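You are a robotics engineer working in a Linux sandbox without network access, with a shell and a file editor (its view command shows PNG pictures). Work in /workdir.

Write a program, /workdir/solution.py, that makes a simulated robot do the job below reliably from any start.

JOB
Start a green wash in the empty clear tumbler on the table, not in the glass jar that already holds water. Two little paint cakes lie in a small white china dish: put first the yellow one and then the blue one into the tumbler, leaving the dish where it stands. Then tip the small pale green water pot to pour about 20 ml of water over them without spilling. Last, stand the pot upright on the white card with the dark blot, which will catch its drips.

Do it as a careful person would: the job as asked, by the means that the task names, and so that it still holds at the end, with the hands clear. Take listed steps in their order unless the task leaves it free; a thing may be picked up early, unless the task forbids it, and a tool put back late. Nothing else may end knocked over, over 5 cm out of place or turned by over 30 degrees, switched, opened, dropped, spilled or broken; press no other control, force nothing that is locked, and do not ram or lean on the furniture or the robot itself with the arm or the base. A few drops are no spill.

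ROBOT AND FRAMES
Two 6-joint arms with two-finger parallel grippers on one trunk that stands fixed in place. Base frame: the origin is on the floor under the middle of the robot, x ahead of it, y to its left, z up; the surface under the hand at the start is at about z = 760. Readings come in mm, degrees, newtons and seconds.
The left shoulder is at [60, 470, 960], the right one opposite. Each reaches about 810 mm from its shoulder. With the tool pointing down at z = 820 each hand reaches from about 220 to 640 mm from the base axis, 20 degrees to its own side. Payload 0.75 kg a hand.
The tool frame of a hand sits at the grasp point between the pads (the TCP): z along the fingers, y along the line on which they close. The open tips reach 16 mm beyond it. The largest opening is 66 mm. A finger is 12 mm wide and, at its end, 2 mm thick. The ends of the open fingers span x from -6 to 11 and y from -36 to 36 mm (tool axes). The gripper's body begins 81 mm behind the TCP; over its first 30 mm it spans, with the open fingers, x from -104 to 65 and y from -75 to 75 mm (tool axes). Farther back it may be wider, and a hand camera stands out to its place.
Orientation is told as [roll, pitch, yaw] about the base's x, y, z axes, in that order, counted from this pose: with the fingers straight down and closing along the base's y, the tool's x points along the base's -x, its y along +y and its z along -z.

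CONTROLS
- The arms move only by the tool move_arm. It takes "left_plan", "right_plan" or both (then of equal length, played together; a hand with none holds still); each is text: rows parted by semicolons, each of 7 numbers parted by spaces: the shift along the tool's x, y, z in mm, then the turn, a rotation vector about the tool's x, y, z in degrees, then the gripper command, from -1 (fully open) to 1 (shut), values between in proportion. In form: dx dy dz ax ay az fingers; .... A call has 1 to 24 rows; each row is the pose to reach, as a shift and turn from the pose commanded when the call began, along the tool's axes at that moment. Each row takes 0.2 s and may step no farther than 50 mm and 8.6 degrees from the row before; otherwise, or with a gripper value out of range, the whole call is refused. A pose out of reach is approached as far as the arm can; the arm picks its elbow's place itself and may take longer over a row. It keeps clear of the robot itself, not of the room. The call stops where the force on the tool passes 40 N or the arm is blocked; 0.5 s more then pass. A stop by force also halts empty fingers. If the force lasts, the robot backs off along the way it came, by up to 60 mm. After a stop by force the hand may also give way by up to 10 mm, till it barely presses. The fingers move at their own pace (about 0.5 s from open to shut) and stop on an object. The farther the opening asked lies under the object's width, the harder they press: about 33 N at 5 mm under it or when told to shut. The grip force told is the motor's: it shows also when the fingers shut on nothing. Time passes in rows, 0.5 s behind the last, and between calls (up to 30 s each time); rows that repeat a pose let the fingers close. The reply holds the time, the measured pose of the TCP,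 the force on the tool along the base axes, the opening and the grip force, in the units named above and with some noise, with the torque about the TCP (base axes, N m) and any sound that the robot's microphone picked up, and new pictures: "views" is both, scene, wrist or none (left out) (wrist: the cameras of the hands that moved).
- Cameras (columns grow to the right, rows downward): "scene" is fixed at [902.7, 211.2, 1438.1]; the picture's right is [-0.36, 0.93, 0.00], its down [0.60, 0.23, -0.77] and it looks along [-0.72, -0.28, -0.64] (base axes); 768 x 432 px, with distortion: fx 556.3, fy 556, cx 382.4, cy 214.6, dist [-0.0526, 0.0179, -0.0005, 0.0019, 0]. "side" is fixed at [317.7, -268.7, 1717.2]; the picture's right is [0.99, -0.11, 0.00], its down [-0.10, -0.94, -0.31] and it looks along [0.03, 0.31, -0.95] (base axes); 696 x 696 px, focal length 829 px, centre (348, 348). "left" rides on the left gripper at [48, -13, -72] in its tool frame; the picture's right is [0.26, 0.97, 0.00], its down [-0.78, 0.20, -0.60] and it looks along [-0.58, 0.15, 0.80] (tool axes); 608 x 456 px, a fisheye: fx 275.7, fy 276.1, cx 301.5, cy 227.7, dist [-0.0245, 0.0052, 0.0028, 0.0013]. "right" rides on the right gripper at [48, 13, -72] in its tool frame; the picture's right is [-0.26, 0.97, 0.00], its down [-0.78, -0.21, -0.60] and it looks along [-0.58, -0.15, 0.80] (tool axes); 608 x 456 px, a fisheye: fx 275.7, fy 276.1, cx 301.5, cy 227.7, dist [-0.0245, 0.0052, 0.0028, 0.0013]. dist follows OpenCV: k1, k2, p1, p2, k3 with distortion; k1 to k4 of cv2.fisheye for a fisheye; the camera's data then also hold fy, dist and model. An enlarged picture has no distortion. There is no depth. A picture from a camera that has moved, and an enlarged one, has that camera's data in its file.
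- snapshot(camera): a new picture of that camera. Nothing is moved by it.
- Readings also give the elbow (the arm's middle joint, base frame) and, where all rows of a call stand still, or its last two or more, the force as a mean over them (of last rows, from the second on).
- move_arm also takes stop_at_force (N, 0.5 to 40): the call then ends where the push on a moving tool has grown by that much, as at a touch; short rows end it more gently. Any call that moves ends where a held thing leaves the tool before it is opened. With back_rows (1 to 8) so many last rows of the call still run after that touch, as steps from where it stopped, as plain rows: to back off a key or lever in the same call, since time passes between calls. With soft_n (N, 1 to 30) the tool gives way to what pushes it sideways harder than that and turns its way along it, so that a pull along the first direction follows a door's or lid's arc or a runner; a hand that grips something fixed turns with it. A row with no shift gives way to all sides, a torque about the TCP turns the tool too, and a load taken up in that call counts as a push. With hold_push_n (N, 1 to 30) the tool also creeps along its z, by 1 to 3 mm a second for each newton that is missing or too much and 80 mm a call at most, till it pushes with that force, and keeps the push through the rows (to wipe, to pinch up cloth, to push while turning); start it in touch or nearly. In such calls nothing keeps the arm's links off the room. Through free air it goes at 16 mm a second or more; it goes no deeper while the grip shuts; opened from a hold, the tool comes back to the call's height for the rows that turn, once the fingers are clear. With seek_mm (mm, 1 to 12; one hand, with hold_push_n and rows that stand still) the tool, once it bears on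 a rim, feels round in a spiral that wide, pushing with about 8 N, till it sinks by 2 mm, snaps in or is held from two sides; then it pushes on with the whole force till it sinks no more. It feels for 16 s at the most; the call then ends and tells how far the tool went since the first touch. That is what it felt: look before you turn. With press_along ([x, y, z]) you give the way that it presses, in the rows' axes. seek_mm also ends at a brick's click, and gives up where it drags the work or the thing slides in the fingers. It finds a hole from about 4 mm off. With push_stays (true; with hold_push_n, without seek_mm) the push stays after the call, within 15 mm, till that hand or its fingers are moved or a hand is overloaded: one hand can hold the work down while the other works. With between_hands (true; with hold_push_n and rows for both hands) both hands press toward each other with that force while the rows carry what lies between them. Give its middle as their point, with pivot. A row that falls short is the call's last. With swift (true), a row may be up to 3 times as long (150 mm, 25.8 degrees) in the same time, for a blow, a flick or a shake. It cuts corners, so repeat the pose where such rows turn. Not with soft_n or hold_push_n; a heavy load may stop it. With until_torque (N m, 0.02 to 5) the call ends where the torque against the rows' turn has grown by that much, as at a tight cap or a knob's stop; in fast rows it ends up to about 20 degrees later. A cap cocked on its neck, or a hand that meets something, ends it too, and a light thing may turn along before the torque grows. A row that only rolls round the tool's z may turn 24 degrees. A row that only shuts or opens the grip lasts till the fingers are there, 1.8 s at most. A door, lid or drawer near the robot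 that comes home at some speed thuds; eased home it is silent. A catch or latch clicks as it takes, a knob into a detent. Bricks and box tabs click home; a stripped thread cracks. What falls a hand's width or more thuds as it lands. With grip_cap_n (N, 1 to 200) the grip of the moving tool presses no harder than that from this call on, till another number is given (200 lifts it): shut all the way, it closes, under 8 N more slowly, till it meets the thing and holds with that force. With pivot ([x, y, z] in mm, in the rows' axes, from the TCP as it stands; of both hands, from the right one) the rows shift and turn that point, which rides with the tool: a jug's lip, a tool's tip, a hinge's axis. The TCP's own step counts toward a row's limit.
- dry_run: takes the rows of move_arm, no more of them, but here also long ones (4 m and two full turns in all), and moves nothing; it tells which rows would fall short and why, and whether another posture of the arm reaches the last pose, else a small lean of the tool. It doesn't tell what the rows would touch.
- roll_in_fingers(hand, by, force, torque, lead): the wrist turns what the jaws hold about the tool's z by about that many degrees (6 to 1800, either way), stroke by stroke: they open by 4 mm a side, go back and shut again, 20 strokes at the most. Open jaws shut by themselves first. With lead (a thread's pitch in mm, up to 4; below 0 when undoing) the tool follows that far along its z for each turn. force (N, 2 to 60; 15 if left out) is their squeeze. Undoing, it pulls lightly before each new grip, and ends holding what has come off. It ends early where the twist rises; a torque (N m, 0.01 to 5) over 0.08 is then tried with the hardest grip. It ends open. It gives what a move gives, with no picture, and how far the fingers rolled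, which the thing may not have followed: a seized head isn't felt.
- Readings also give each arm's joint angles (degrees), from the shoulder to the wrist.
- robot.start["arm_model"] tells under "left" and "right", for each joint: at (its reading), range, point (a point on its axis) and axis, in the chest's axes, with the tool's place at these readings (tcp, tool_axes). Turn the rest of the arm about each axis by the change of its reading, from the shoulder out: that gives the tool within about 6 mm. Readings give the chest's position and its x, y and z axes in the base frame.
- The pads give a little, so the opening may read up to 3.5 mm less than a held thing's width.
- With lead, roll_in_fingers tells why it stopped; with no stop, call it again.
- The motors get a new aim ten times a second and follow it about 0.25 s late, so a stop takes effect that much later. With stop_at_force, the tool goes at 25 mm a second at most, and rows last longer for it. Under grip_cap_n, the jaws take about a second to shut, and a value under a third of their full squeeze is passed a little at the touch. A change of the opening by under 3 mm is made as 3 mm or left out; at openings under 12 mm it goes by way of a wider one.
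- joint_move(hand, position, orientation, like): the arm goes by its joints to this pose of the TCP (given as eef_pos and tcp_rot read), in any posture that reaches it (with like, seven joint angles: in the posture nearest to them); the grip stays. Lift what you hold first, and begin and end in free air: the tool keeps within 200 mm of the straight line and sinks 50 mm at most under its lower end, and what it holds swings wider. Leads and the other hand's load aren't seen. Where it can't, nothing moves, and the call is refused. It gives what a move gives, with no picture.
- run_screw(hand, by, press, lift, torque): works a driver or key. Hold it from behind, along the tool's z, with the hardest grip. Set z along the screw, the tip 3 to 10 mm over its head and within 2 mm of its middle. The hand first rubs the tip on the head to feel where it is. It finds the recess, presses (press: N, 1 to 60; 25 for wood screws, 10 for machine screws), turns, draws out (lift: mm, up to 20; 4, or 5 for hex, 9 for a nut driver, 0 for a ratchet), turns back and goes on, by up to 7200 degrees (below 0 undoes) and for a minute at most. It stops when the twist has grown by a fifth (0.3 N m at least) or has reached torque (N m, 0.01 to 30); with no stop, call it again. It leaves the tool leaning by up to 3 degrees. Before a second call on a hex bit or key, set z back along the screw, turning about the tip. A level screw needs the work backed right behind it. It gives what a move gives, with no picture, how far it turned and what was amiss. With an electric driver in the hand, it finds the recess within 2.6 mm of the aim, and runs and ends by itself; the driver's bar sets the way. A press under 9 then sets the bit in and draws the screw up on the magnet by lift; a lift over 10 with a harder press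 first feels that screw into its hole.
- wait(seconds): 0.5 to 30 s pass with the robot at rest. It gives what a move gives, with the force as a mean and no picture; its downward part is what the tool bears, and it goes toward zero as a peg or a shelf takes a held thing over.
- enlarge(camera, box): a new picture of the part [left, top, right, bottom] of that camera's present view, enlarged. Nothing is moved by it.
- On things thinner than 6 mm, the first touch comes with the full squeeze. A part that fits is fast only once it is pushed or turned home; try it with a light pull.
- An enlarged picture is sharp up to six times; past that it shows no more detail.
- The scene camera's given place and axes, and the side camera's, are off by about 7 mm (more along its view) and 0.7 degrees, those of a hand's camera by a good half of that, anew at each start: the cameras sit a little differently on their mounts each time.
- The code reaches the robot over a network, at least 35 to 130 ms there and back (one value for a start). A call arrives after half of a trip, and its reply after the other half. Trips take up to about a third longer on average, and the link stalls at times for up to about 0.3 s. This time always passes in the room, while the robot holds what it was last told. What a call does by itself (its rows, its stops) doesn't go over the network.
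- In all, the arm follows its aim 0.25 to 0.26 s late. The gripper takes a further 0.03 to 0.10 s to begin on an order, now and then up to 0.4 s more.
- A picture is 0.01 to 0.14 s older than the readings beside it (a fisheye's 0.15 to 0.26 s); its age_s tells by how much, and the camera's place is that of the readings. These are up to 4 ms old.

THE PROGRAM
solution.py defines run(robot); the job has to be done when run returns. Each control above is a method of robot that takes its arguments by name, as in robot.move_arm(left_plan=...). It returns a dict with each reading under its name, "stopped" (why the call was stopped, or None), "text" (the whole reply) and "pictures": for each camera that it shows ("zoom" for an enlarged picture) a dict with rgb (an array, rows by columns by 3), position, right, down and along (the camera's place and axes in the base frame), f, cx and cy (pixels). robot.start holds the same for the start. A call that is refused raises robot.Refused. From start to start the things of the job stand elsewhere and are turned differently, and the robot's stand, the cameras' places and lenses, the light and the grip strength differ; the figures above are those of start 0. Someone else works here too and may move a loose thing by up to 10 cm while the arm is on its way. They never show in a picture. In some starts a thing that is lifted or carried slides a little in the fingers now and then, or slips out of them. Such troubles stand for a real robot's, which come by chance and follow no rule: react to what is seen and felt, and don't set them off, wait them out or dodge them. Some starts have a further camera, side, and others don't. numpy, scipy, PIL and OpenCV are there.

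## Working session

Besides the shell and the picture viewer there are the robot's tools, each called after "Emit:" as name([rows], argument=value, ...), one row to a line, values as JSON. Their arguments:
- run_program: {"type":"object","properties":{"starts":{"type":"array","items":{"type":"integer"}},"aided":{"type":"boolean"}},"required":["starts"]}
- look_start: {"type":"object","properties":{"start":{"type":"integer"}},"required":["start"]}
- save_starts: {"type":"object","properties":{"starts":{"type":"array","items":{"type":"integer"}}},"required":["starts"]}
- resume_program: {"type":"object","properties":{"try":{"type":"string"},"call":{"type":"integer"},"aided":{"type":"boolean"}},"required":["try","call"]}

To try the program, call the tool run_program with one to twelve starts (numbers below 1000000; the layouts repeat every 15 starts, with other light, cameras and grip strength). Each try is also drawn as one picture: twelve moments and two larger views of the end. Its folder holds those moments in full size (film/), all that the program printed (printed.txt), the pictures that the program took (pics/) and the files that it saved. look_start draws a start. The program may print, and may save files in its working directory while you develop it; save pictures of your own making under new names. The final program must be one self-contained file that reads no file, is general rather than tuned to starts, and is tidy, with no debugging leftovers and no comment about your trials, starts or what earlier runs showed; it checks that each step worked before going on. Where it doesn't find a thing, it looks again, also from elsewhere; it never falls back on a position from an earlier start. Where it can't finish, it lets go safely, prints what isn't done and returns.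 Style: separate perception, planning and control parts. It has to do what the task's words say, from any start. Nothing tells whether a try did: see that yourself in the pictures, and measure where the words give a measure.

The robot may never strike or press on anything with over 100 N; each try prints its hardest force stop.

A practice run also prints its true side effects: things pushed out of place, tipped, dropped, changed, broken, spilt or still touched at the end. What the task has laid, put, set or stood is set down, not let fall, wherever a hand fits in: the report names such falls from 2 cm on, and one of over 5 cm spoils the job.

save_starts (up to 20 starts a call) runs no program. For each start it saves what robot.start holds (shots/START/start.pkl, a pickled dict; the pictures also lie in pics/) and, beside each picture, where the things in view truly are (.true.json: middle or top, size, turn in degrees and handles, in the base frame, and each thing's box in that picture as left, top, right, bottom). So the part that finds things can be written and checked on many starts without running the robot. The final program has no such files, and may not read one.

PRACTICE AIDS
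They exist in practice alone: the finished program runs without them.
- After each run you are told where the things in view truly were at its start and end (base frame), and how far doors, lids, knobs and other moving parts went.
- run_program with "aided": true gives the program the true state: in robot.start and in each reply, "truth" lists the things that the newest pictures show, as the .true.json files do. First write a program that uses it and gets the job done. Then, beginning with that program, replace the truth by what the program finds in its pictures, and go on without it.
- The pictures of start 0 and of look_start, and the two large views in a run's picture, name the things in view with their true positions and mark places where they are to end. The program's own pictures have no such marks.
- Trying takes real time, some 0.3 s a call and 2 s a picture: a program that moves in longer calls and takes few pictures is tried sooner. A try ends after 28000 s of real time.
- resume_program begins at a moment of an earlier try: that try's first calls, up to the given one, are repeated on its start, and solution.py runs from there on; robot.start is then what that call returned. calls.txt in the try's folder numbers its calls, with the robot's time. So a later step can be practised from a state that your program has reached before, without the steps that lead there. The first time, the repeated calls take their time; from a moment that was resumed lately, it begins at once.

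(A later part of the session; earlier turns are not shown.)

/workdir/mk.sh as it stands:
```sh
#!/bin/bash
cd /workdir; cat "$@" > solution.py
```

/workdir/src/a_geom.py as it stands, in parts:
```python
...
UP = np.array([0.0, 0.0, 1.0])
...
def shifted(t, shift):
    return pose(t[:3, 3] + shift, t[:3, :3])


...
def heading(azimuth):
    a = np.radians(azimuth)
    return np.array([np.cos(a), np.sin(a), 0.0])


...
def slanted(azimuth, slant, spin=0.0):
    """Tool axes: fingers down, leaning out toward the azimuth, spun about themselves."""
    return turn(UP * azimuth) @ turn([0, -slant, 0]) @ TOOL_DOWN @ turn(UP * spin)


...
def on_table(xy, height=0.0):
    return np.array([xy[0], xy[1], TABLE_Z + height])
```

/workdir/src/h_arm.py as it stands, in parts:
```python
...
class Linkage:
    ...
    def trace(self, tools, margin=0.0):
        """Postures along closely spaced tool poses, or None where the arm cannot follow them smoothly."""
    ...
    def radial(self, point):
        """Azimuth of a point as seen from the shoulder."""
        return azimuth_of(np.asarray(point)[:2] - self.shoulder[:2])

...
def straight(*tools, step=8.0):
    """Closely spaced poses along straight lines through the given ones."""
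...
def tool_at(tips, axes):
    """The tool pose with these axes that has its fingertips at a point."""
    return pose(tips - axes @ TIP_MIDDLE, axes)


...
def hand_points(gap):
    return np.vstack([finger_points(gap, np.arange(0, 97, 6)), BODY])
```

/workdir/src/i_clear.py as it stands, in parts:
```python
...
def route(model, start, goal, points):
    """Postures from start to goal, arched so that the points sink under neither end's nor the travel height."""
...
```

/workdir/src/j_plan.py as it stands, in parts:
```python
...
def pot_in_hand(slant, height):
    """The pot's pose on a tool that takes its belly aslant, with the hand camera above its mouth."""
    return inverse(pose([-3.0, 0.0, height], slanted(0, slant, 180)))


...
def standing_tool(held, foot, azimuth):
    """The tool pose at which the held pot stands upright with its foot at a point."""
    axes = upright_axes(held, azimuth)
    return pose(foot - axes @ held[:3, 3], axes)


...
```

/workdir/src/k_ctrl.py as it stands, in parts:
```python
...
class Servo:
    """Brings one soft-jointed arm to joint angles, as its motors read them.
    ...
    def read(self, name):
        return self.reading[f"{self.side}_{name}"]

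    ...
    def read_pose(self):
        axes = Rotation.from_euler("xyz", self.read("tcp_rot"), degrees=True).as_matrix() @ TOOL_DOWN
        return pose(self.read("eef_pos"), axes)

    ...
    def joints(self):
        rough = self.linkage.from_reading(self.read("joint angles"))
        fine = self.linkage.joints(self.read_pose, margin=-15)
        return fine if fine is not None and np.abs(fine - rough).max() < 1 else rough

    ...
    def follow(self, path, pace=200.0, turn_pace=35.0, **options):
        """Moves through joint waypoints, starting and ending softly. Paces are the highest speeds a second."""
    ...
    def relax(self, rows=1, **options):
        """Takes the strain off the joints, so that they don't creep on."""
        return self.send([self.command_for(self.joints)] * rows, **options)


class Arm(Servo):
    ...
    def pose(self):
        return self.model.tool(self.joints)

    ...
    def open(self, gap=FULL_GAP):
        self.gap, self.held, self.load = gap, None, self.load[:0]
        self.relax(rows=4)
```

```bash
cd /workdir; cat > dev/x1.py <<'E'
np.set_printoptions(suppress=True,precision=2,linewidth=200)
def tr(r,n='celadon water pot'):
    return [t for t in r.get('truth',[]) if t['name']==n][0]
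def run(robot):
    s=Servo(robot,'right'); s.gap=0; t0=s.read_pose.copy(); L=s.linkage
    p0=np.array([466.,-134,787])
    def go(t,pace=100): return s.follow(L.trace(straight(s.read_pose,t),margin=-4),pace,30)
    def where():
        s.relax(rows=1,views='wrist'); t=tr(s.reading); return np.array(t['centre']),t['tilt']
    for k in range(8):
        ok=go(shifted(t0,UP*118)); txt=s.reading['stopped']; h=s.read_pose[2,3]-t0[2,3]
        p,tilt=where()
        print(k,'clock',s.reading['clock'],'h %.0f'%h,'gap',s.read('finger_gap'),'pot-tcp',p-s.read_pose[:3,3],tilt,txt)
        if not ok:
            if tilt>15: return
        else: go(shifted(t0,UP*3),60)
        s.gap=66; s.relax(rows=4); p,tilt=where(); t0=shifted(t0,(p-p0)*[1,1,0]); p0=p
        if not ok: go(shifted(t0,UP*60))
        go(t0,50); s.gap=0; s.relax(rows=6)
E
./mk.sh src/[a-k]_*.py dev/x1.py
```

```text
(no output)
```

Emit:
resume_program(try="runs/016_start0", call=226, aided=true)

```text
start 0: the program ran to its end; ended at 415 s after 2 calls; force stops 0; side effects: dropper jug tipped; spilled 28 ml or g; dropper jug was dropped, not set down; something was spilt; picture: runs/021_start0/film.png
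truly, at the start (base frame, mm): lemon yellow cake middle [420.0, 201.0, 768.0], turned -90.0 degrees; spare rinsing glass middle [483.0, -3.0, 806.0], turned 97.0 degrees; cobalt blue cake middle [430.0, 190.0, 776.0], turned -92.0 degrees; celadon water pot middle [471.0, -132.0, 787.0], turned 164.0 degrees; blotted card middle [375.0, -214.0, 761.0], turned 96.0 degrees; china tinting dish middle [425.0, 200.0, 772.0], turned -90.0 degrees
truly, at the end (base frame, mm): lemon yellow cake middle [474.0, 3.0, 784.0], turned 115.0 degrees; spare rinsing glass middle [482.0, -4.0, 806.0], turned 94.0 degrees; cobalt blue cake middle [491.0, -3.0, 776.0], turned -96.0 degrees; celadon water pot middle [500.0, -151.0, 784.0], turned 28.0 degrees; blotted card middle [375.0, -214.0, 761.0], turned 96.0 degrees; trial card middle [607.0, -135.0, 761.0], turned -94.0 degrees; small presentation card middle [697.0, -260.0, 761.0], turned -84.0 degrees; slate inkstone middle [692.0, 15.0, 770.0], turned -90.0 degrees; soapstone seal middle [762.0, -110.0, 794.0], turned -82.0 degrees; embosser lever middle [617.0, -410.0, 969.0], turned to -0.0 degrees (shut 0.0, open 50.0); seal paste lid middle [777.0, -180.0, 783.0], turned -90.0 degrees; pot of red seal paste middle [777.0, -180.0, 772.0], turned -90.0 degrees; embossing die middle [682.0, -410.0, 817.0], slid to 0.0 (shut 0.0, open 12.0); china tinting dish middle [425.0, 200.0, 772.0], turned -90.0 degrees; gilt ink stick middle [674.0, 154.0, 764.0], turned -90.0 degrees; right ribbon tab middle [678.0, 166.0, 763.0], turned to -1.0 degrees (shut 0.0, open 50.0)
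truly, parts that move: embossing die slides from 0 (shut) to 12 (open) mm: 0 at the start, 0 to 0 on the way, 0 at the end; embosser lever turns from 0 (shut) to 50 (open) degrees: -0 at the start, -0 to -0 on the way, -0 at the end; right ribbon tab turns from 0 (shut) to 50 (open) degrees: -1 at the start, -1 to -1 on the way, -1 at the end
0 clock 414.9 h 118 gap 0.0 pot-tcp [  28.2  -13.2 -125.3] 90 stopped in row 10 (right hand): the held thing left the tool; the commanded pose is now the measured one
```

```bash
cd /workdir; python3 - <<'E'
s=open('dev/x1.py').read()
s=s.replace("    for k in range(8):","    t0=shifted(t0,-UP*11); s.gap=66; s.relax(rows=4); go(t0,40); s.gap=0; s.relax(rows=6); p,tilt=where(); print('gap',s.read('finger_gap'),p-s.read_pose[:3,3],tilt)\n    for k in range(10):")
s=s.replace("go(t0,50); s.gap=0; s.relax(rows=6)","go(t0,50); s.gap=0; s.relax(rows=6); print('   regrip',p-s.read_pose[:3,3])")
s=s.replace("go(shifted(t0,UP*3),60)","go(shifted(t0,UP*(3+max(0,8-(p-s.read_pose[:3,3])[2]))),60)")
open('dev/x1.py','w').write(s)
E
./mk.sh src/[a-k]_*.py dev/x1.py
```

```text
(no output)
```

Emit:
resume_program(try="runs/016_start0", call=226, aided=true)

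```text
start 0: the program ran to its end; ended at 539 s after 74 calls; force stops 0; side effects: dropper jug is still touched; picture: runs/022_start0/film.png
truly, at the start (base frame, mm): lemon yellow cake middle [420.0, 201.0, 768.0], turned -90.0 degrees; spare rinsing glass middle [483.0, -3.0, 806.0], turned 97.0 degrees; cobalt blue cake middle [430.0, 190.0, 776.0], turned -92.0 degrees; celadon water pot middle [471.0, -132.0, 787.0], turned 164.0 degrees; blotted card middle [375.0, -214.0, 761.0], turned 96.0 degrees; china tinting dish middle [425.0, 200.0, 772.0], turned -90.0 degrees
truly, at the end (base frame, mm): lemon yellow cake middle [474.0, 3.0, 784.0], turned 115.0 degrees; spare rinsing glass middle [482.0, -4.0, 806.0], turned 94.0 degrees; cobalt blue cake middle [491.0, -3.0, 776.0], turned -96.0 degrees; celadon water pot middle [496.0, -140.0, 788.0], turned 161.0 degrees; blotted card middle [375.0, -214.0, 761.0], turned 96.0 degrees; trial card middle [607.0, -135.0, 761.0], turned -94.0 degrees; small presentation card middle [697.0, -260.0, 761.0], turned -84.0 degrees; slate inkstone middle [692.0, 15.0, 770.0], turned -90.0 degrees; embossing die middle [682.0, -410.0, 817.0], slid to 0.0 (shut 0.0, open 12.0); gilt ink stick middle [674.0, 154.0, 764.0], turned -90.0 degrees; china tinting dish middle [425.0, 200.0, 772.0], turned -90.0 degrees; embosser lever middle [617.0, -410.0, 969.0], turned to -0.0 degrees (shut 0.0, open 50.0); right ribbon tab middle [678.0, 166.0, 763.0], turned to -1.0 degrees (shut 0.0, open 50.0); brown pencil stub middle [596.0, 233.0, 762.0], turned -92.0 degrees; quill pen middle [584.0, 239.0, 763.0], turned -91.0 degrees; fine red brush middle [609.0, 239.0, 761.0], turned -91.0 degrees
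truly, parts that move: embossing die slides from 0 (shut) to 12 (open) mm: 0 at the start, 0 to 0 on the way, 0 at the end; embosser lever turns from 0 (shut) to 50 (open) degrees: -0 at the start, -0 to -0 on the way, -0 at the end; right ribbon tab turns from 0 (shut) to 50 (open) degrees: -1 at the start, -1 to -1 on the way, -1 at the end
gap 46.2 [-5.8  3.8  6.6] 1
0 clock 420.1 h 114 gap 46.2 pot-tcp [-3.5  4.5  6.1] 1 None
   regrip [-8.2  5.   6.7]
1 clock 432.2 h 116 gap 46.2 pot-tcp [-3.6  4.8  6.8] 0 None
   regrip [-6.3  3.3  5. ]
2 clock 444.4 h 116 gap 46.2 pot-tcp [-4.   2.8  5.5] 0 None
   regrip [-5.8  2.7  5.5]
3 clock 456.6 h 114 gap 46.2 pot-tcp [-3.6  3.2  7.2] 0 None
   regrip [-8.7  2.4  5.3]
4 clock 468.7 h 115 gap 46.2 pot-tcp [-4.2  1.7  6. ] 1 None
   regrip [-8.4  3.   3. ]
5 clock 481.2 h 114 gap 46.0 pot-tcp [-3.2  2.5  3.6] 1 None
   regrip [-7.3  4.   6. ]
6 clock 493.4 h 115 gap 46.2 pot-tcp [-4.5  3.7  6.8] 1 None
   regrip [-7.7  3.6  5.7]
7 clock 505.5 h 114 gap 46.2 pot-tcp [-3.4  3.   6.2] 1 None
   regrip [-8.   4.1  4.6]
8 clock 517.7 h 116 gap 46.2 pot-tcp [-4.   3.7  6.1] 0 None
   regrip [-8.1  2.6  5.3]
9 clock 529.9 h 115 gap 46.0 pot-tcp [-4.1  1.1  2.4] 6 None
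   regrip [-7.7  4.3  6.8]
```

```bash
cd /workdir
cat > dev/x1.py <<'E'
np.set_printoptions(suppress=True,precision=2,linewidth=200)
LOWER=11
def tr(r,n='celadon water pot'):
    return [t for t in r.get('truth',[]) if t['name']==n][0]
def run(robot):
    s=Servo(robot,'right'); L=s.linkage
    t0=shifted(s.read_pose,[1,-0.5,-44-LOWER])
    def go(t,pace=100): return s.follow(L.trace(straight(s.read_pose,t),margin=-4),pace,30)
    def where(tag):
        txt=s.reading['stopped']; s.relax(rows=1,views='wrist'); t=tr(s.reading)
        print(tag,'clock',s.reading['clock'],'h %.0f'%(s.read_pose[2,3]-t0[2,3]),'gap',s.read('finger_gap'),'pot-tcp',np.array(t['centre'])-s.read_pose[:3,3],t['tilt'],txt)
    go(t0,70); s.gap=0; s.relax(rows=6,grip_cap_n=200); print(s.reading['clock'],s.read_pose[:3,3])
    ok=go(shifted(t0,UP*118)); where('up')
    for k in range(3):
        if ok: ok=go(shifted(t0,UP*10)) and go(shifted(t0,UP*118)); where('again')
E
./mk.sh src/[a-k]_*.py dev/x1.py
```

```text
(no output)
```

Emit:
resume_program(try="runs/016_start0", call=223, aided=true)

```text
start 0: the program ran to its end; ended at 414 s after 4 calls; force stops 0; side effects: dropper jug tipped; spilled 28 ml or g; dropper jug was dropped, not set down; something was spilt; picture: runs/023_start0/film.png
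truly, at the start (base frame, mm): lemon yellow cake middle [420.0, 201.0, 768.0], turned -90.0 degrees; spare rinsing glass middle [483.0, -3.0, 806.0], turned 97.0 degrees; cobalt blue cake middle [430.0, 190.0, 776.0], turned -92.0 degrees; celadon water pot middle [471.0, -132.0, 787.0], turned 164.0 degrees; blotted card middle [375.0, -214.0, 761.0], turned 96.0 degrees; china tinting dish middle [425.0, 200.0, 772.0], turned -90.0 degrees
truly, at the end (base frame, mm): lemon yellow cake middle [474.0, 3.0, 784.0], turned 115.0 degrees; spare rinsing glass middle [482.0, -4.0, 806.0], turned 94.0 degrees; cobalt blue cake middle [491.0, -3.0, 776.0], turned -96.0 degrees; celadon water pot middle [452.0, -165.0, 784.0], turned 153.0 degrees; blotted card middle [375.0, -214.0, 761.0], turned 95.0 degrees; trial card middle [607.0, -135.0, 761.0], turned -94.0 degrees; small presentation card middle [697.0, -260.0, 761.0], turned -84.0 degrees; slate inkstone middle [692.0, 15.0, 770.0], turned -90.0 degrees; soapstone seal middle [762.0, -110.0, 794.0], turned -82.0 degrees; embosser lever middle [617.0, -410.0, 969.0], turned to -0.0 degrees (shut 0.0, open 50.0); seal paste lid middle [777.0, -180.0, 783.0], turned -90.0 degrees; pot of red seal paste middle [777.0, -180.0, 772.0], turned -90.0 degrees; embossing die middle [682.0, -410.0, 817.0], slid to 0.0 (shut 0.0, open 12.0); china tinting dish middle [425.0, 200.0, 772.0], turned -90.0 degrees; gilt ink stick middle [674.0, 154.0, 764.0], turned -90.0 degrees; right ribbon tab middle [678.0, 166.0, 763.0], turned to -1.0 degrees (shut 0.0, open 50.0)
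truly, parts that move: right ribbon tab turns from 0 (shut) to 50 (open) degrees: -1 at the start, -1 to -1 on the way, -1 at the end; embosser lever turns from 0 (shut) to 50 (open) degrees: -0 at the start, -0 to -0 on the way, -0 at the end; embossing die slides from 0 (shut) to 12 (open) mm: 0 at the start, 0 to 0 on the way, 0 at the end
410.0 [ 474.8 -136.6  782.6]
up clock 413.6 h 116 gap 0.0 pot-tcp [ -19.9  -26.6 -112.1] 90 stopped in row 9 (right hand): the held thing left the tool; the commanded pose is now the measured one
```

```bash
cd /workdir; cat > dev/x1.py <<'E'
np.set_printoptions(suppress=True,precision=2,linewidth=200)
def tr(r,n='celadon water pot'):
    return [t for t in r.get('truth',[]) if t['name']==n][0]
def run(robot):
    s=Servo(robot,'right'); L=s.linkage
    def go(t,pace=100): return s.follow(L.trace(straight(s.read_pose,t),margin=-4),pace,30)
    def where(tag):
        txt=s.reading['stopped']; s.relax(rows=1,views='wrist'); t=tr(s.reading)
        print(tag,'clock',s.reading['clock'],'h %.0f'%(s.read_pose[2,3]-t0[2,3]),'gap',s.read('finger_gap'),'pot-tcp',np.array(t['centre'])-s.read_pose[:3,3],t['tilt'],txt)
    p=np.array([475.,-134,760+3])
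    t0=tool_at(p+UP*39,slanted(100,0,180))
    go(shifted(t0,UP*50)); go(t0,50); s.gap=0; s.relax(rows=6,grip_cap_n=200); print(s.reading['clock'],s.read_pose[:3,3],s.read('finger_gap'))
    ok=go(shifted(t0,UP*118)); where('up')
    for k in range(3):
        if ok: ok=go(shifted(t0,UP*10)) and go(shifted(t0,UP*118)); where('again')
E
./mk.sh src/[a-k]_*.py dev/x1.py
```

```text
(no output)
```

Emit:
resume_program(try="runs/016_start0", call=223, aided=true)

```text
start 0: the program ran to its end; ended at 434 s after 14 calls; force stops 0; side effects: dropper jug is still touched; picture: runs/024_start0/film.png
truly, at the start (base frame, mm): lemon yellow cake middle [420.0, 201.0, 768.0], turned -90.0 degrees; spare rinsing glass middle [483.0, -3.0, 806.0], turned 97.0 degrees; cobalt blue cake middle [430.0, 190.0, 776.0], turned -92.0 degrees; celadon water pot middle [471.0, -132.0, 787.0], turned 164.0 degrees; blotted card middle [375.0, -214.0, 761.0], turned 96.0 degrees; china tinting dish middle [425.0, 200.0, 772.0], turned -90.0 degrees
truly, at the end (base frame, mm): lemon yellow cake middle [474.0, 3.0, 784.0], turned 115.0 degrees; spare rinsing glass middle [482.0, -4.0, 806.0], turned 94.0 degrees; cobalt blue cake middle [491.0, -3.0, 776.0], turned -96.0 degrees; celadon water pot middle [474.0, -131.0, 905.0], turned 164.0 degrees; blotted card middle [375.0, -214.0, 761.0], turned 96.0 degrees; trial card middle [607.0, -135.0, 761.0], turned -94.0 degrees; small presentation card middle [697.0, -260.0, 761.0], turned -84.0 degrees; embosser lever middle [617.0, -410.0, 969.0], turned to -0.0 degrees (shut 0.0, open 50.0); slate inkstone middle [692.0, 15.0, 770.0], turned -90.0 degrees; soapstone seal middle [762.0, -110.0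, 794.0], turned -82.0 degrees; seal paste lid middle [777.0, -180.0, 783.0], turned -90.0 degrees; pot of red seal paste middle [777.0, -180.0, 772.0], turned -90.0 degrees; embossing die middle [682.0, -410.0, 817.0], slid to 0.0 (shut 0.0, open 12.0); china tinting dish middle [425.0, 200.0, 772.0], turned -90.0 degrees; gilt ink stick middle [674.0, 154.0, 764.0], turned -90.0 degrees; right ribbon tab middle [678.0, 166.0, 763.0], turned to -1.0 degrees (shut 0.0, open 50.0)
truly, parts that move: embosser lever turns from 0 (shut) to 50 (open) degrees: -0 at the start, -0 to -0 on the way, -0 at the end; embossing die slides from 0 (shut) to 12 (open) mm: 0 at the start, 0 to 0 on the way, 0 at the end; right ribbon tab turns from 0 (shut) to 50 (open) degrees: -1 at the start, -1 to -1 on the way, -1 at the end
413.6 [ 475.  -138.2  817.5] 38.8
up clock 417.0 h 116 gap 38.8 pot-tcp [ -1.    6.5 -29.6] 1 None
again clock 422.6 h 118 gap 38.8 pot-tcp [ -1.4   6.1 -29.7] 1 None
again clock 428.4 h 115 gap 38.8 pot-tcp [ -1.4   6.5 -29.6] 1 None
again clock 434.0 h 117 gap 38.8 pot-tcp [ -1.3   6.9 -29.9] 1 None
```

```bash
cd /workdir; python3 - <<'E'
s=open('dev/x1.py').read()
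s=s.replace("t0=tool_at(p+UP*39,slanted(100,0,180))","t0=tool_at(p+UP*14,slanted(100,0,180))")
open('dev/x1.py','w').write(s.replace("go(shifted(t0,UP*50)); go(t0,50)","go(shifted(t0,UP*75)); go(t0,75)"))
E
./mk.sh src/[a-k]_*.py dev/x1.py
```

```text
(no output)
```

Emit:
resume_program(try="runs/016_start0", call=223, aided=true)

```text
start 0: the program ran to its end; ended at 434 s after 14 calls; force stops 0; side effects: dropper jug is still touched; picture: runs/025_start0/film.png
truly, at the start (base frame, mm): lemon yellow cake middle [420.0, 201.0, 768.0], turned -90.0 degrees; spare rinsing glass middle [483.0, -3.0, 806.0], turned 97.0 degrees; cobalt blue cake middle [430.0, 190.0, 776.0], turned -92.0 degrees; celadon water pot middle [471.0, -132.0, 787.0], turned 164.0 degrees; blotted card middle [375.0, -214.0, 761.0], turned 96.0 degrees; china tinting dish middle [425.0, 200.0, 772.0], turned -90.0 degrees
truly, at the end (base frame, mm): lemon yellow cake middle [474.0, 3.0, 784.0], turned 115.0 degrees; spare rinsing glass middle [482.0, -4.0, 806.0], turned 94.0 degrees; cobalt blue cake middle [491.0, -3.0, 776.0], turned -96.0 degrees; celadon water pot middle [474.0, -132.0, 907.0], turned 160.0 degrees; blotted card middle [375.0, -214.0, 761.0], turned 96.0 degrees; trial card middle [607.0, -135.0, 761.0], turned -94.0 degrees; small presentation card middle [697.0, -260.0, 761.0], turned -84.0 degrees; slate inkstone middle [692.0, 15.0, 770.0], turned -90.0 degrees; soapstone seal middle [762.0, -110.0, 794.0], turned -82.0 degrees; embosser lever middle [617.0, -410.0, 969.0], turned to -0.0 degrees (shut 0.0, open 50.0); seal paste lid middle [777.0, -180.0, 783.0], turned -90.0 degrees; pot of red seal paste middle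 [777.0, -180.0, 772.0], turned -90.0 degrees; embossing die middle [682.0, -410.0, 817.0], slid to 0.0 (shut 0.0, open 12.0); china tinting dish middle [425.0, 200.0, 772.0], turned -90.0 degrees; gilt ink stick middle [674.0, 154.0, 764.0], turned -90.0 degrees; right ribbon tab middle [678.0, 166.0, 763.0], turned to -1.0 degrees (shut 0.0, open 50.0)
truly, parts that move: embosser lever turns from 0 (shut) to 50 (open) degrees: -0 at the start, -0 to -0 on the way, -0 at the end; embossing die slides from 0 (shut) to 12 (open) mm: 0 at the start, 0 to 0 on the way, 0 at the end; right ribbon tab turns from 0 (shut) to 50 (open) degrees: -1 at the start, -1 to -1 on the way, -1 at the end
413.6 [ 474.1 -137.7  790.7] 46.8
up clock 417.2 h 116 gap 46.8 pot-tcp [-1.3  5.3 -2.5] 1 None
again clock 422.8 h 118 gap 46.4 pot-tcp [-1.4  5.9 -3.5] 1 None
again clock 428.6 h 116 gap 46.4 pot-tcp [-1.4  5.7 -3.5] 1 None
again clock 434.4 h 117 gap 46.4 pot-tcp [-1.4  5.4 -3.3] 1 None
```

```bash
cd /workdir; python3 - <<'E'
s=open('dev/x1.py').read()
s=s.replace("t0=tool_at(p+UP*14,slanted(100,0,180))","t0=tool_at(p+UP*39,slanted(100,0,180))")
open('dev/x1.py','w').write(s.replace("go(shifted(t0,UP*75)); go(t0,75)","s.follow(L.trace(straight(s.read_pose,t0),margin=-4),100,40)"))
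E
./mk.sh src/[a-k]_*.py dev/x1.py
```

```text
(no output)
```

Emit:
resume_program(try="runs/016_start0", call=223, aided=true)

```text
start 0: the program ran to its end; ended at 431 s after 13 calls; force stops 0; side effects: dropper jug is still touched; picture: runs/026_start0/film.png
truly, at the start (base frame, mm): lemon yellow cake middle [420.0, 201.0, 768.0], turned -90.0 degrees; spare rinsing glass middle [483.0, -3.0, 806.0], turned 97.0 degrees; cobalt blue cake middle [430.0, 190.0, 776.0], turned -92.0 degrees; celadon water pot middle [471.0, -132.0, 787.0], turned 164.0 degrees; blotted card middle [375.0, -214.0, 761.0], turned 96.0 degrees; china tinting dish middle [425.0, 200.0, 772.0], turned -90.0 degrees
truly, at the end (base frame, mm): lemon yellow cake middle [474.0, 3.0, 784.0], turned 115.0 degrees; spare rinsing glass middle [482.0, -4.0, 806.0], turned 94.0 degrees; cobalt blue cake middle [491.0, -3.0, 776.0], turned -96.0 degrees; celadon water pot middle [476.0, -131.0, 906.0], turned 160.0 degrees; blotted card middle [375.0, -214.0, 761.0], turned 96.0 degrees; trial card middle [607.0, -135.0, 761.0], turned -94.0 degrees; small presentation card middle [697.0, -260.0, 761.0], turned -84.0 degrees; embosser lever middle [617.0, -410.0, 969.0], turned to -0.0 degrees (shut 0.0, open 50.0); slate inkstone middle [692.0, 15.0, 770.0], turned -90.0 degrees; soapstone seal middle [762.0, -110.0, 794.0], turned -82.0 degrees; seal paste lid middle [777.0, -180.0, 783.0], turned -90.0 degrees; pot of red seal paste middle [777.0, -180.0, 772.0], turned -90.0 degrees; embossing die middle [682.0, -410.0, 817.0], slid to 0.0 (shut 0.0, open 12.0); china tinting dish middle [425.0, 200.0, 772.0], turned -90.0 degrees; gilt ink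 stick middle [674.0, 154.0, 764.0], turned -90.0 degrees; right ribbon tab middle [678.0, 166.0, 763.0], turned to -1.0 degrees (shut 0.0, open 50.0)
truly, parts that move: embosser lever turns from 0 (shut) to 50 (open) degrees: -0 at the start, -0 to -0 on the way, -0 at the end; embossing die slides from 0 (shut) to 12 (open) mm: 0 at the start, 0 to 0 on the way, 0 at the end; right ribbon tab turns from 0 (shut) to 50 (open) degrees: -1 at the start, -1 to -1 on the way, -1 at the end
410.8 [ 476.9 -137.   819.3] 39.6
up clock 414.2 h 118 gap 39.8 pot-tcp [ -1.6   5.4 -31.8] 0 None
again clock 420.2 h 116 gap 39.8 pot-tcp [ -1.1   5.7 -31.5] 1 None
again clock 425.8 h 116 gap 38.8 pot-tcp [ -0.4   5.6 -29.2] 2 None
again clock 431.4 h 118 gap 38.8 pot-tcp [ -0.6   6.2 -30.3] 2 None
```

```bash
cd /workdir
cat > dev/x2.py <<'E'
np.set_printoptions(suppress=True,precision=1,linewidth=200)
GRIP='slant'
def tr(r,n='celadon water pot'):
    return [t for t in r.get('truth',[]) if t['name']==n][0]
def run(robot):
    p=np.array(tr(robot.start)['centre'],float); p[2]=760
    side='right' if p[1]<100 else 'left'
    s=Servo(robot,side); L=s.linkage; out=[]
    def go(*t,pace=100): return s.follow(L.trace(straight(s.read_pose,*t),margin=-4),pace,30)
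    def where():
        s.relax(rows=1,views='wrist'); t=tr(s.reading); return np.array(t['centre']),t['tilt']
    def grip(p):
        p=on_table(p[:2],3)
        if GRIP=='slant': return standing_tool(pot_in_hand(41,25),p,L.radial(p)+(56 if side=='right' else -56))
        return pose(p+UP*53,slanted(L.radial(p),12,0))
    t0=grip(p); s.follow(route(L,s.joints,L.joints(shifted(t0,UP*100),-4),hand_points(66)),230,40)
    for k in range(5):
        go(t0,pace=70); s.gap=0; s.relax(rows=6); g=s.read('finger_gap'); z0=787.5-s.read_pose[2,3]
        aside=-heading(L.radial(p))*60
        ok=go(shifted(t0,UP*118)); st='lift'
        if ok: ok=go(shifted(t0,UP*118+aside),pace=150) and go(shifted(t0,UP*118),pace=150); st='carry'
        h=s.read_pose[2,3]-t0[2,3]; q,tilt=where(); dz=q[2]-s.read_pose[2,3]-z0
        out.append('%.1f>%.1f dz%.0f t%d'%(g,s.read('finger_gap'),dz,tilt)+('' if ok else ' OUT %s h%.0f'%(st,h)))
        if not ok and tilt>15: break
        if ok and not go(shifted(t0,UP*(2-dz)),pace=70): out.append('OUT down')
        s.gap=66; s.relax(rows=4); go(shifted(t0,UP*50)); q,tilt=where(); t0=grip(q)
        if tilt>15: break
    print(' | '.join(out))
E
./mk.sh src/[a-k]_*.py dev/x2.py
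```

```text
(no output)
```

Emit:
run_program(starts=[0,1,7,8,12,14,19,20], aided=true)

```text
start 0: the program ran to its end; ended at 93 s after 51 calls; force stops 0; side effects: none; picture: runs/027_start0/film.png
truly, at the start (base frame, mm): lemon yellow cake middle [420.0, 201.0, 768.0], turned -90.0 degrees; spare rinsing glass middle [483.0, -3.0, 806.0], turned 97.0 degrees; cobalt blue cake middle [430.0, 190.0, 776.0], turned -92.0 degrees; celadon water pot middle [471.0, -132.0, 787.0], turned 164.0 degrees; blotted card middle [375.0, -214.0, 761.0], turned 96.0 degrees; china tinting dish middle [425.0, 200.0, 772.0], turned -90.0 degrees
truly, at the end (base frame, mm): lemon yellow cake middle [420.0, 201.0, 768.0], turned -90.0 degrees; spare rinsing glass middle [483.0, -3.0, 806.0], turned 97.0 degrees; cobalt blue cake middle [430.0, 190.0, 776.0], turned -92.0 degrees; celadon water pot middle [449.0, -140.0, 787.0], turned 162.0 degrees; blotted card middle [375.0, -214.0, 761.0], turned 96.0 degrees; trial card middle [607.0, -135.0, 761.0], turned -94.0 degrees; small presentation card middle [697.0, -260.0, 761.0], turned -84.0 degrees; slate inkstone middle [692.0, 15.0, 770.0], turned -90.0 degrees; china tinting dish middle [425.0, 200.0, 772.0], turned -90.0 degrees; embosser lever middle [617.0, -410.0, 969.0], turned to -0.0 degrees (shut 0.0, open 50.0); embossing die middle [682.0, -410.0, 817.0], slid to 0.0 (shut 0.0, open 12.0); gilt ink stick middle [674.0, 154.0, 764.0], turned -90.0 degrees; right ribbon tab middle [678.0, 166.0, 763.0], turned to -1.0 degrees (shut 0.0, open 50.0); brown pencil stub middle [596.0, 233.0, 762.0], turned -92.0 degrees; quill pen middle [584.0, 239.0, 763.0], turned -91.0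 degrees; fine red brush middle [609.0, 239.0, 761.0], turned -91.0 degrees
truly, parts that move: embosser lever turns from 0 (shut) to 50 (open) degrees: -0 at the start, -0 to -0 on the way, -0 at the end; embossing die slides from 0 (shut) to 12 (open) mm: 0 at the start, 0 to 0 on the way, 0 at the end; right ribbon tab turns from 0 (shut) to 50 (open) degrees: -1 at the start, -1 to -1 on the way, -1 at the end
46.2>46.2 dz0 t0 | 46.4>46.0 dz1 t1 | 46.2>46.2 dz-0 t0 | 46.4>46.4 dz0 t1 | 45.8>45.8 dz-0 t0

start 1: the program ran to its end; ended at 92 s after 51 calls; force stops 0; side effects: none; picture: runs/027_start1/film.png
truly, at the start (base frame, mm): lemon yellow cake middle [520.0, 201.0, 768.0], turned -90.0 degrees; spare rinsing glass middle [419.0, 74.0, 806.0], turned 163.0 degrees; cobalt blue cake middle [531.0, 190.0, 776.0], turned -92.0 degrees; celadon water pot middle [530.0, -172.0, 787.0], turned -67.0 degrees; blotted card middle [411.0, -115.0, 761.0], turned 119.0 degrees; china tinting dish middle [525.0, 200.0, 772.0], turned -90.0 degrees
truly, at the end (base frame, mm): lemon yellow cake middle [520.0, 201.0, 768.0], turned -90.0 degrees; spare rinsing glass middle [419.0, 74.0, 806.0], turned 163.0 degrees; cobalt blue cake middle [531.0, 190.0, 776.0], turned -92.0 degrees; celadon water pot middle [523.0, -173.0, 787.0], turned -66.0 degrees; blotted card middle [411.0, -115.0, 761.0], turned 119.0 degrees; trial card middle [633.0, -135.0, 761.0], turned -94.0 degrees; supply drawer middle [582.0, -100.0, 665.0], slid to 0.0 (shut 0.0, open 320.0); small presentation card middle [723.0, -260.0, 761.0], turned -84.0 degrees; soapstone seal middle [788.0, -110.0, 794.0], turned -82.0 degrees; slate inkstone middle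 [718.0, 15.0, 770.0], turned -90.0 degrees; seal paste lid middle [803.0, -180.0, 783.0], turned -90.0 degrees; pot of red seal paste middle [803.0, -180.0, 772.0], turned -90.0 degrees; china tinting dish middle [525.0, 200.0, 772.0], turned -90.0 degrees; gilt ink stick middle [774.0, 153.0, 764.0], turned -90.0 degrees; right ribbon tab middle [778.0, 166.0, 763.0], turned to -1.0 degrees (shut 0.0, open 50.0); brown pencil stub middle [696.0, 233.0, 762.0], turned -92.0 degrees
truly, parts that move: supply drawer slides from 0 (shut) to 320 (open) mm: 0 at the start, 0 to 0 on the way, 0 at the end; embosser lever turns from 0 (shut) to 50 (open) degrees: -0 at the start, -0 to -0 on the way, -0 at the end; embossing die slides from 0 (shut) to 12 (open) mm: 0 at the start, 0 to 0 on the way, 0 at the end; right ribbon tab turns from 0 (shut) to 50 (open) degrees: -1 at the start, -1 to -1 on the way, -1 at the end
46.1>46.1 dz0 t0 | 46.1>46.1 dz2 t0 | 46.1>46.1 dz0 t0 | 46.1>46.1 dz0 t0 | 46.2>46.2 dz0 t1

start 7: the program ran to its end; ended at 94 s after 51 calls; force stops 0; side effects: none; picture: runs/027_start7/film.png
truly, at the start (base frame, mm): lemon yellow cake middle [420.0, 201.0, 768.0], turned -90.0 degrees; spare rinsing glass middle [484.0, 50.0, 806.0], turned -140.0 degrees; cobalt blue cake middle [430.0, 190.0, 776.0], turned -92.0 degrees; celadon water pot middle [489.0, -167.0, 787.0], turned -155.0 degrees; blotted card middle [320.0, -171.0, 761.0], turned -129.0 degrees; china tinting dish middle [425.0, 200.0, 772.0], turned -90.0 degrees; trial card middle [600.0, -135.0, 761.0], turned -94.0 degrees; quill pen middle [584.0, 239.0, 763.0], turned -91.0 degrees; embosser lever middle [617.0, -410.0, 969.0], turned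 to -0.0 degrees (shut 0.0, open 50.0); brown pencil stub middle [596.0, 233.0, 762.0], turned -92.0 degrees; fine red brush middle [609.0, 239.0, 761.0], turned -91.0 degrees; dip pen middle [625.0, 228.0, 764.0], turned -90.0 degrees
truly, at the end (base frame, mm): lemon yellow cake middle [420.0, 201.0, 768.0], turned -90.0 degrees; spare rinsing glass middle [484.0, 50.0, 806.0], turned -140.0 degrees; cobalt blue cake middle [430.0, 190.0, 776.0], turned -92.0 degrees; celadon water pot middle [520.0, -168.0, 787.0], turned -165.0 degrees; blotted card middle [320.0, -171.0, 761.0], turned -129.0 degrees; trial card middle [600.0, -135.0, 761.0], turned -94.0 degrees; small presentation card middle [690.0, -260.0, 761.0], turned -84.0 degrees; soapstone seal middle [755.0, -110.0, 794.0], turned -82.0 degrees; seal paste lid middle [770.0, -180.0, 783.0], turned -90.0 degrees; pot of red seal paste middle [770.0, -180.0, 772.0], turned -90.0 degrees; slate inkstone middle [685.0, 15.0, 770.0], turned -90.0 degrees; embosser lever middle [617.0, -410.0, 969.0], turned to -0.0 degrees (shut 0.0, open 50.0); embossing die middle [682.0, -410.0, 817.0], slid to 0.0 (shut 0.0, open 12.0); china tinting dish middle [425.0, 200.0, 772.0], turned -90.0 degrees; gilt ink stick middle [674.0, 154.0, 764.0], turned -90.0 degrees; right ribbon tab middle [678.0, 166.0, 763.0], turned to -1.0 degrees (shut 0.0, open 50.0)
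truly, parts that move: embosser lever turns from 0 (shut) to 50 (open) degrees: -0 at the start, -0 to -0 on the way, -0 at the end; embossing die slides from 0 (shut) to 12 (open) mm: 0 at the start, 0 to 0 on the way, 0 at the end; right ribbon tab turns from 0 (shut) to 50 (open) degrees: -1 at the start, -1 to -1 on the way, -1 at the end
47.3>47.1 dz2 t3 | 47.3>47.1 dz1 t1 | 47.1>47.1 dz2 t1 | 46.6>46.6 dz1 t1 | 46.6>46.4 dz1 t1

start 8: the program ran to its end; ended at 91 s after 51 calls; force stops 0; side effects: none; picture: runs/027_start8/film.png
truly, at the start (base frame, mm): lemon yellow cake middle [470.0, 151.0, 768.0], turned -90.0 degrees; spare rinsing glass middle [370.0, -6.0, 806.0], turned 5.0 degrees; cobalt blue cake middle [481.0, 140.0, 776.0], turned -92.0 degrees; celadon water pot middle [475.0, -142.0, 787.0], turned -93.0 degrees; blotted card middle [349.0, -144.0, 761.0], turned 94.0 degrees; china tinting dish middle [475.0, 150.0, 772.0], turned -90.0 degrees; trial card middle [561.0, -185.0, 761.0], turned -94.0 degrees
truly, at the end (base frame, mm): lemon yellow cake middle [470.0, 151.0, 768.0], turned -90.0 degrees; spare rinsing glass middle [370.0, -6.0, 806.0], turned 5.0 degrees; cobalt blue cake middle [481.0, 140.0, 776.0], turned -92.0 degrees; celadon water pot middle [497.0, -143.0, 787.0], turned -90.0 degrees; blotted card middle [349.0, -144.0, 761.0], turned 94.0 degrees; trial card middle [561.0, -185.0, 761.0], turned -94.0 degrees; supply drawer middle [532.0, -150.0, 665.0], slid to 0.0 (shut 0.0, open 320.0); slate inkstone middle [646.0, -35.0, 770.0], turned -90.0 degrees; soapstone seal middle [716.0, -160.0, 794.0], turned -82.0 degrees; small presentation card middle [651.0, -310.0, 761.0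], turned -84.0 degrees; seal paste lid middle [731.0, -230.0, 783.0], turned -90.0 degrees; pot of red seal paste middle [731.0, -230.0, 772.0], turned -90.0 degrees; china tinting dish middle [475.0, 150.0, 772.0], turned -90.0 degrees; gilt ink stick middle [724.0, 103.0, 764.0], turned -90.0 degrees; right ribbon tab middle [728.0, 116.0, 763.0], turned to -1.0 degrees (shut 0.0, open 50.0); brown pencil stub middle [646.0, 183.0, 762.0], turned -92.0 degrees
truly, parts that move: supply drawer slides from 0 (shut) to 320 (open) mm: 0 at the start, 0 to 0 on the way, 0 at the end; embosser lever turns from 0 (shut) to 50 (open) degrees: -0 at the start, -0 to -0 on the way, -0 at the end; embossing die slides from 0 (shut) to 12 (open) mm: 0 at the start, 0 to 0 on the way, 0 at the end; right ribbon tab turns from 0 (shut) to 50 (open) degrees: -1 at the start, -1 to -1 on the way, -1 at the end
46.2>46.2 dz1 t1 | 46.2>46.2 dz1 t0 | 46.2>46.2 dz0 t0 | 46.2>46.2 dz1 t0 | 46.2>46.2 dz0 t1

start 12: the program ran to its end; ended at 92 s after 51 calls; force stops 0; side effects: none; picture: runs/027_start12/film.png
truly, at the start (base frame, mm): lemon yellow cake middle [470.0, 151.0, 768.0], turned -90.0 degrees; spare rinsing glass middle [354.0, 78.0, 806.0], turned 122.0 degrees; cobalt blue cake middle [480.0, 140.0, 776.0], turned -92.0 degrees; celadon water pot middle [461.0, -47.0, 787.0], turned -78.0 degrees; blotted card middle [395.0, -182.0, 761.0], turned -162.0 degrees; china tinting dish middle [475.0, 150.0, 772.0], turned -90.0 degrees
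truly, at the end (base frame, mm): lemon yellow cake middle [470.0, 151.0, 768.0], turned -90.0 degrees; spare rinsing glass middle [354.0, 78.0, 806.0], turned 122.0 degrees; cobalt blue cake middle [480.0, 140.0, 776.0], turned -92.0 degrees; celadon water pot middle [439.0, -51.0, 787.0], turned -72.0 degrees; blotted card middle [395.0, -182.0, 761.0], turned -162.0 degrees; china tinting dish middle [475.0, 150.0, 772.0], turned -90.0 degrees; trial card middle [586.0, -185.0, 761.0], turned -94.0 degrees; slate inkstone middle [671.0, -35.0, 770.0], turned -90.0 degrees; quill pen middle [634.0, 189.0, 763.0], turned -91.0 degrees; brown pencil stub middle [646.0, 183.0, 762.0], turned -92.0 degrees; soapstone seal middle [741.0, -160.0, 794.0], turned -82.0 degrees; fine red brush middle [659.0, 189.0, 761.0], turned -91.0 degrees; gilt ink stick middle [724.0, 104.0, 764.0], turned -90.0 degrees; dip pen middle [675.0, 178.0, 764.0], turned -90.0 degrees; small presentation card middle [676.0, -310.0, 761.0], turned -84.0 degrees; seal paste lid middle [756.0, -230.0, 783.0], turned -90.0 degrees
truly, parts that move: supply drawer slides from 0 (shut) to 320 (open) mm: 0 at the start, 0 to 0 on the way, 0 at the end; right ribbon tab turns from 0 (shut) to 50 (open) degrees: -1 at the start, -1 to -1 on the way, -1 at the end
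46.1>46.1 dz-0 t1 | 46.0>46.0 dz1 t0 | 46.3>46.3 dz1 t1 | 46.1>46.1 dz0 t1 | 45.9>45.9 dz1 t1

start 14: the program ran to its end; ended at 48 s after 25 calls; force stops 0; side effects: dropper jug tipped; spilled 27 ml or g; something was spilt; picture: runs/027_start14/film.png
truly, at the start (base frame, mm): lemon yellow cake middle [370.0, 151.0, 768.0], turned -90.0 degrees; spare rinsing glass middle [337.0, 39.0, 806.0], turned -178.0 degrees; cobalt blue cake middle [380.0, 140.0, 776.0], turned -92.0 degrees; celadon water pot middle [418.0, -74.0, 787.0], turned 123.0 degrees; blotted card middle [284.0, -89.0, 761.0], turned -21.0 degrees; china tinting dish middle [375.0, 150.0, 772.0], turned -90.0 degrees; quill pen middle [534.0, 189.0, 763.0], turned -91.0 degrees; brown pencil stub middle [546.0, 183.0, 762.0], turned -92.0 degrees; fine red brush middle [559.0, 189.0, 761.0], turned -91.0 degrees; dip pen middle [575.0, 178.0, 764.0], turned -90.0 degrees
truly, at the end (base frame, mm): lemon yellow cake middle [370.0, 151.0, 768.0], turned -90.0 degrees; spare rinsing glass middle [337.0, 39.0, 806.0], turned -178.0 degrees; cobalt blue cake middle [380.0, 140.0, 776.0], turned -92.0 degrees; celadon water pot middle [393.0, -49.0, 784.0], turned 70.0 degrees; blotted card middle [284.0, -89.0, 761.0], turned -21.0 degrees; trial card middle [584.0, -185.0, 761.0], turned -94.0 degrees; slate inkstone middle [669.0, -35.0, 770.0], turned -90.0 degrees; china tinting dish middle [375.0, 150.0, 772.0], turned -90.0 degrees; gilt ink stick middle [624.0, 104.0, 764.0], turned -90.0 degrees; right ribbon tab middle [628.0, 116.0, 763.0], turned to -1.0 degrees (shut 0.0, open 50.0); brown pencil stub middle [546.0, 183.0, 762.0], turned -92.0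 degrees; quill pen middle [534.0, 189.0, 763.0], turned -91.0 degrees; fine red brush middle [559.0, 189.0, 761.0], turned -91.0 degrees; soapstone seal middle [739.0, -160.0, 794.0], turned -82.0 degrees; dip pen middle [575.0, 178.0, 764.0], turned -90.0 degrees; gamboge lump middle [636.0, 170.0, 776.0], turned -90.0 degrees
truly, parts that move: embosser lever turns from 0 (shut) to 50 (open) degrees: -0 at the start, -0 to -0 on the way, -0 at the end; right ribbon tab turns from 0 (shut) to 50 (open) degrees: -1 at the start, -1 to -1 on the way, -1 at the end
46.5>46.4 dz2 t1 | 46.2>46.0 dz-3 t1 | 46.2>0.0 dz-117 t90 OUT lift h113

start 19: the program ran to its end; ended at 94 s after 51 calls; force stops 0; side effects: none; picture: runs/027_start19/film.png
truly, at the start (base frame, mm): lemon yellow cake middle [470.0, 201.0, 768.0], turned -90.0 degrees; spare rinsing glass middle [539.0, 85.0, 806.0], turned 69.0 degrees; cobalt blue cake middle [481.0, 190.0, 776.0], turned -92.0 degrees; celadon water pot middle [511.0, -57.0, 787.0], turned -82.0 degrees; blotted card middle [417.0, -103.0, 761.0], turned -112.0 degrees; china tinting dish middle [475.0, 200.0, 772.0], turned -90.0 degrees
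truly, at the end (base frame, mm): lemon yellow cake middle [470.0, 201.0, 768.0], turned -90.0 degrees; spare rinsing glass middle [539.0, 85.0, 806.0], turned 69.0 degrees; cobalt blue cake middle [481.0, 190.0, 776.0], turned -92.0 degrees; celadon water pot middle [500.0, -56.0, 787.0], turned -82.0 degrees; blotted card middle [412.0, -105.0, 761.0], turned -110.0 degrees; trial card middle [719.0, -135.0, 761.0], turned -94.0 degrees; china tinting dish middle [475.0, 200.0, 772.0], turned -90.0 degrees; gilt ink stick middle [724.0, 153.0, 764.0], turned -90.0 degrees; slate inkstone middle [804.0, 15.0, 770.0], turned -90.0 degrees; right ribbon tab middle [728.0, 166.0, 763.0], turned to -1.0 degrees (shut 0.0, open 50.0); brown pencil stub middle [646.0, 233.0, 762.0], turned -92.0 degrees; quill pen middle [634.0, 239.0, 763.0], turned -91.0 degrees; fine red brush middle [659.0, 239.0, 761.0], turned -91.0 degrees; dip pen middle [675.0, 228.0, 764.0], turned -90.0 degrees; gamboge lump middle [736.0, 220.0, 776.0], turned -90.0 degrees; slant palette middle [726.0, 233.0, 772.0], turned -90.0 degrees
truly, parts that move: supply drawer slides from 0 (shut) to 320 (open) mm: 0 at the start, 0 to 0 on the way, 0 at the end; right ribbon tab turns from 0 (shut) to 50 (open) degrees: -1 at the start, -1 to -1 on the way, -1 at the end; embosser lever turns from 0 (shut) to 50 (open) degrees: -0 at the start, -0 to -0 on the way, -0 at the end; embossing die slides from 0 (shut) to 12 (open) mm: 0 at the start, 0 to 0 on the way, 0 at the end
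46.2>46.2 dz0 t1 | 46.2>46.2 dz1 t1 | 46.4>46.4 dz1 t1 | 46.4>46.4 dz1 t1 | 46.2>46.2 dz1 t0

start 20: the program ran to its end; ended at 13 s after 5 calls; force stops 0; side effects: dropper jug tipped; spilled 30 ml or g; something was spilt; picture: runs/027_start20/film.png
truly, at the start (base frame, mm): lemon yellow cake middle [420.0, 201.0, 768.0], turned -90.0 degrees; spare rinsing glass middle [493.0, 3.0, 806.0], turned -166.0 degrees; cobalt blue cake middle [431.0, 190.0, 776.0], turned -92.0 degrees; celadon water pot middle [488.0, -94.0, 787.0], turned -113.0 degrees; blotted card middle [371.0, -165.0, 761.0], turned -111.0 degrees; china tinting dish middle [425.0, 200.0, 772.0], turned -90.0 degrees
truly, at the end (base frame, mm): lemon yellow cake middle [420.0, 201.0, 768.0], turned -90.0 degrees; spare rinsing glass middle [493.0, 3.0, 806.0], turned -166.0 degrees; cobalt blue cake middle [431.0, 190.0, 776.0], turned -92.0 degrees; celadon water pot middle [503.0, -127.0, 784.0], turned -160.0 degrees; blotted card middle [371.0, -165.0, 761.0], turned -111.0 degrees; trial card middle [624.0, -135.0, 761.0], turned -94.0 degrees; slate inkstone middle [709.0, 15.0, 770.0], turned -90.0 degrees; small presentation card middle [714.0, -260.0, 761.0], turned -84.0 degrees; soapstone seal middle [779.0, -110.0, 794.0], turned -82.0 degrees; china tinting dish middle [425.0, 200.0, 772.0], turned -90.0 degrees; gilt ink stick middle [674.0, 153.0, 764.0], turned -90.0 degrees; seal paste lid middle [794.0, -180.0, 783.0], turned -90.0 degrees; pot of red seal paste middle [794.0, -180.0, 772.0], turned -90.0 degrees; right ribbon tab middle [678.0, 166.0, 763.0], turned to -1.0 degrees (shut 0.0, open 50.0); embosser lever middle [617.0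, -410.0, 969.0], turned to -0.0 degrees (shut 0.0, open 50.0); brown pencil stub middle [596.0, 233.0, 762.0], turned -92.0 degrees
truly, parts that move: embosser lever turns from 0 (shut) to 50 (open) degrees: -0 at the start, -0 to -0 on the way, -0 at the end; right ribbon tab turns from 0 (shut) to 50 (open) degrees: -1 at the start, -1 to -1 on the way, -1 at the end
46.2>0.0 dz-106 t90 OUT lift h101
```

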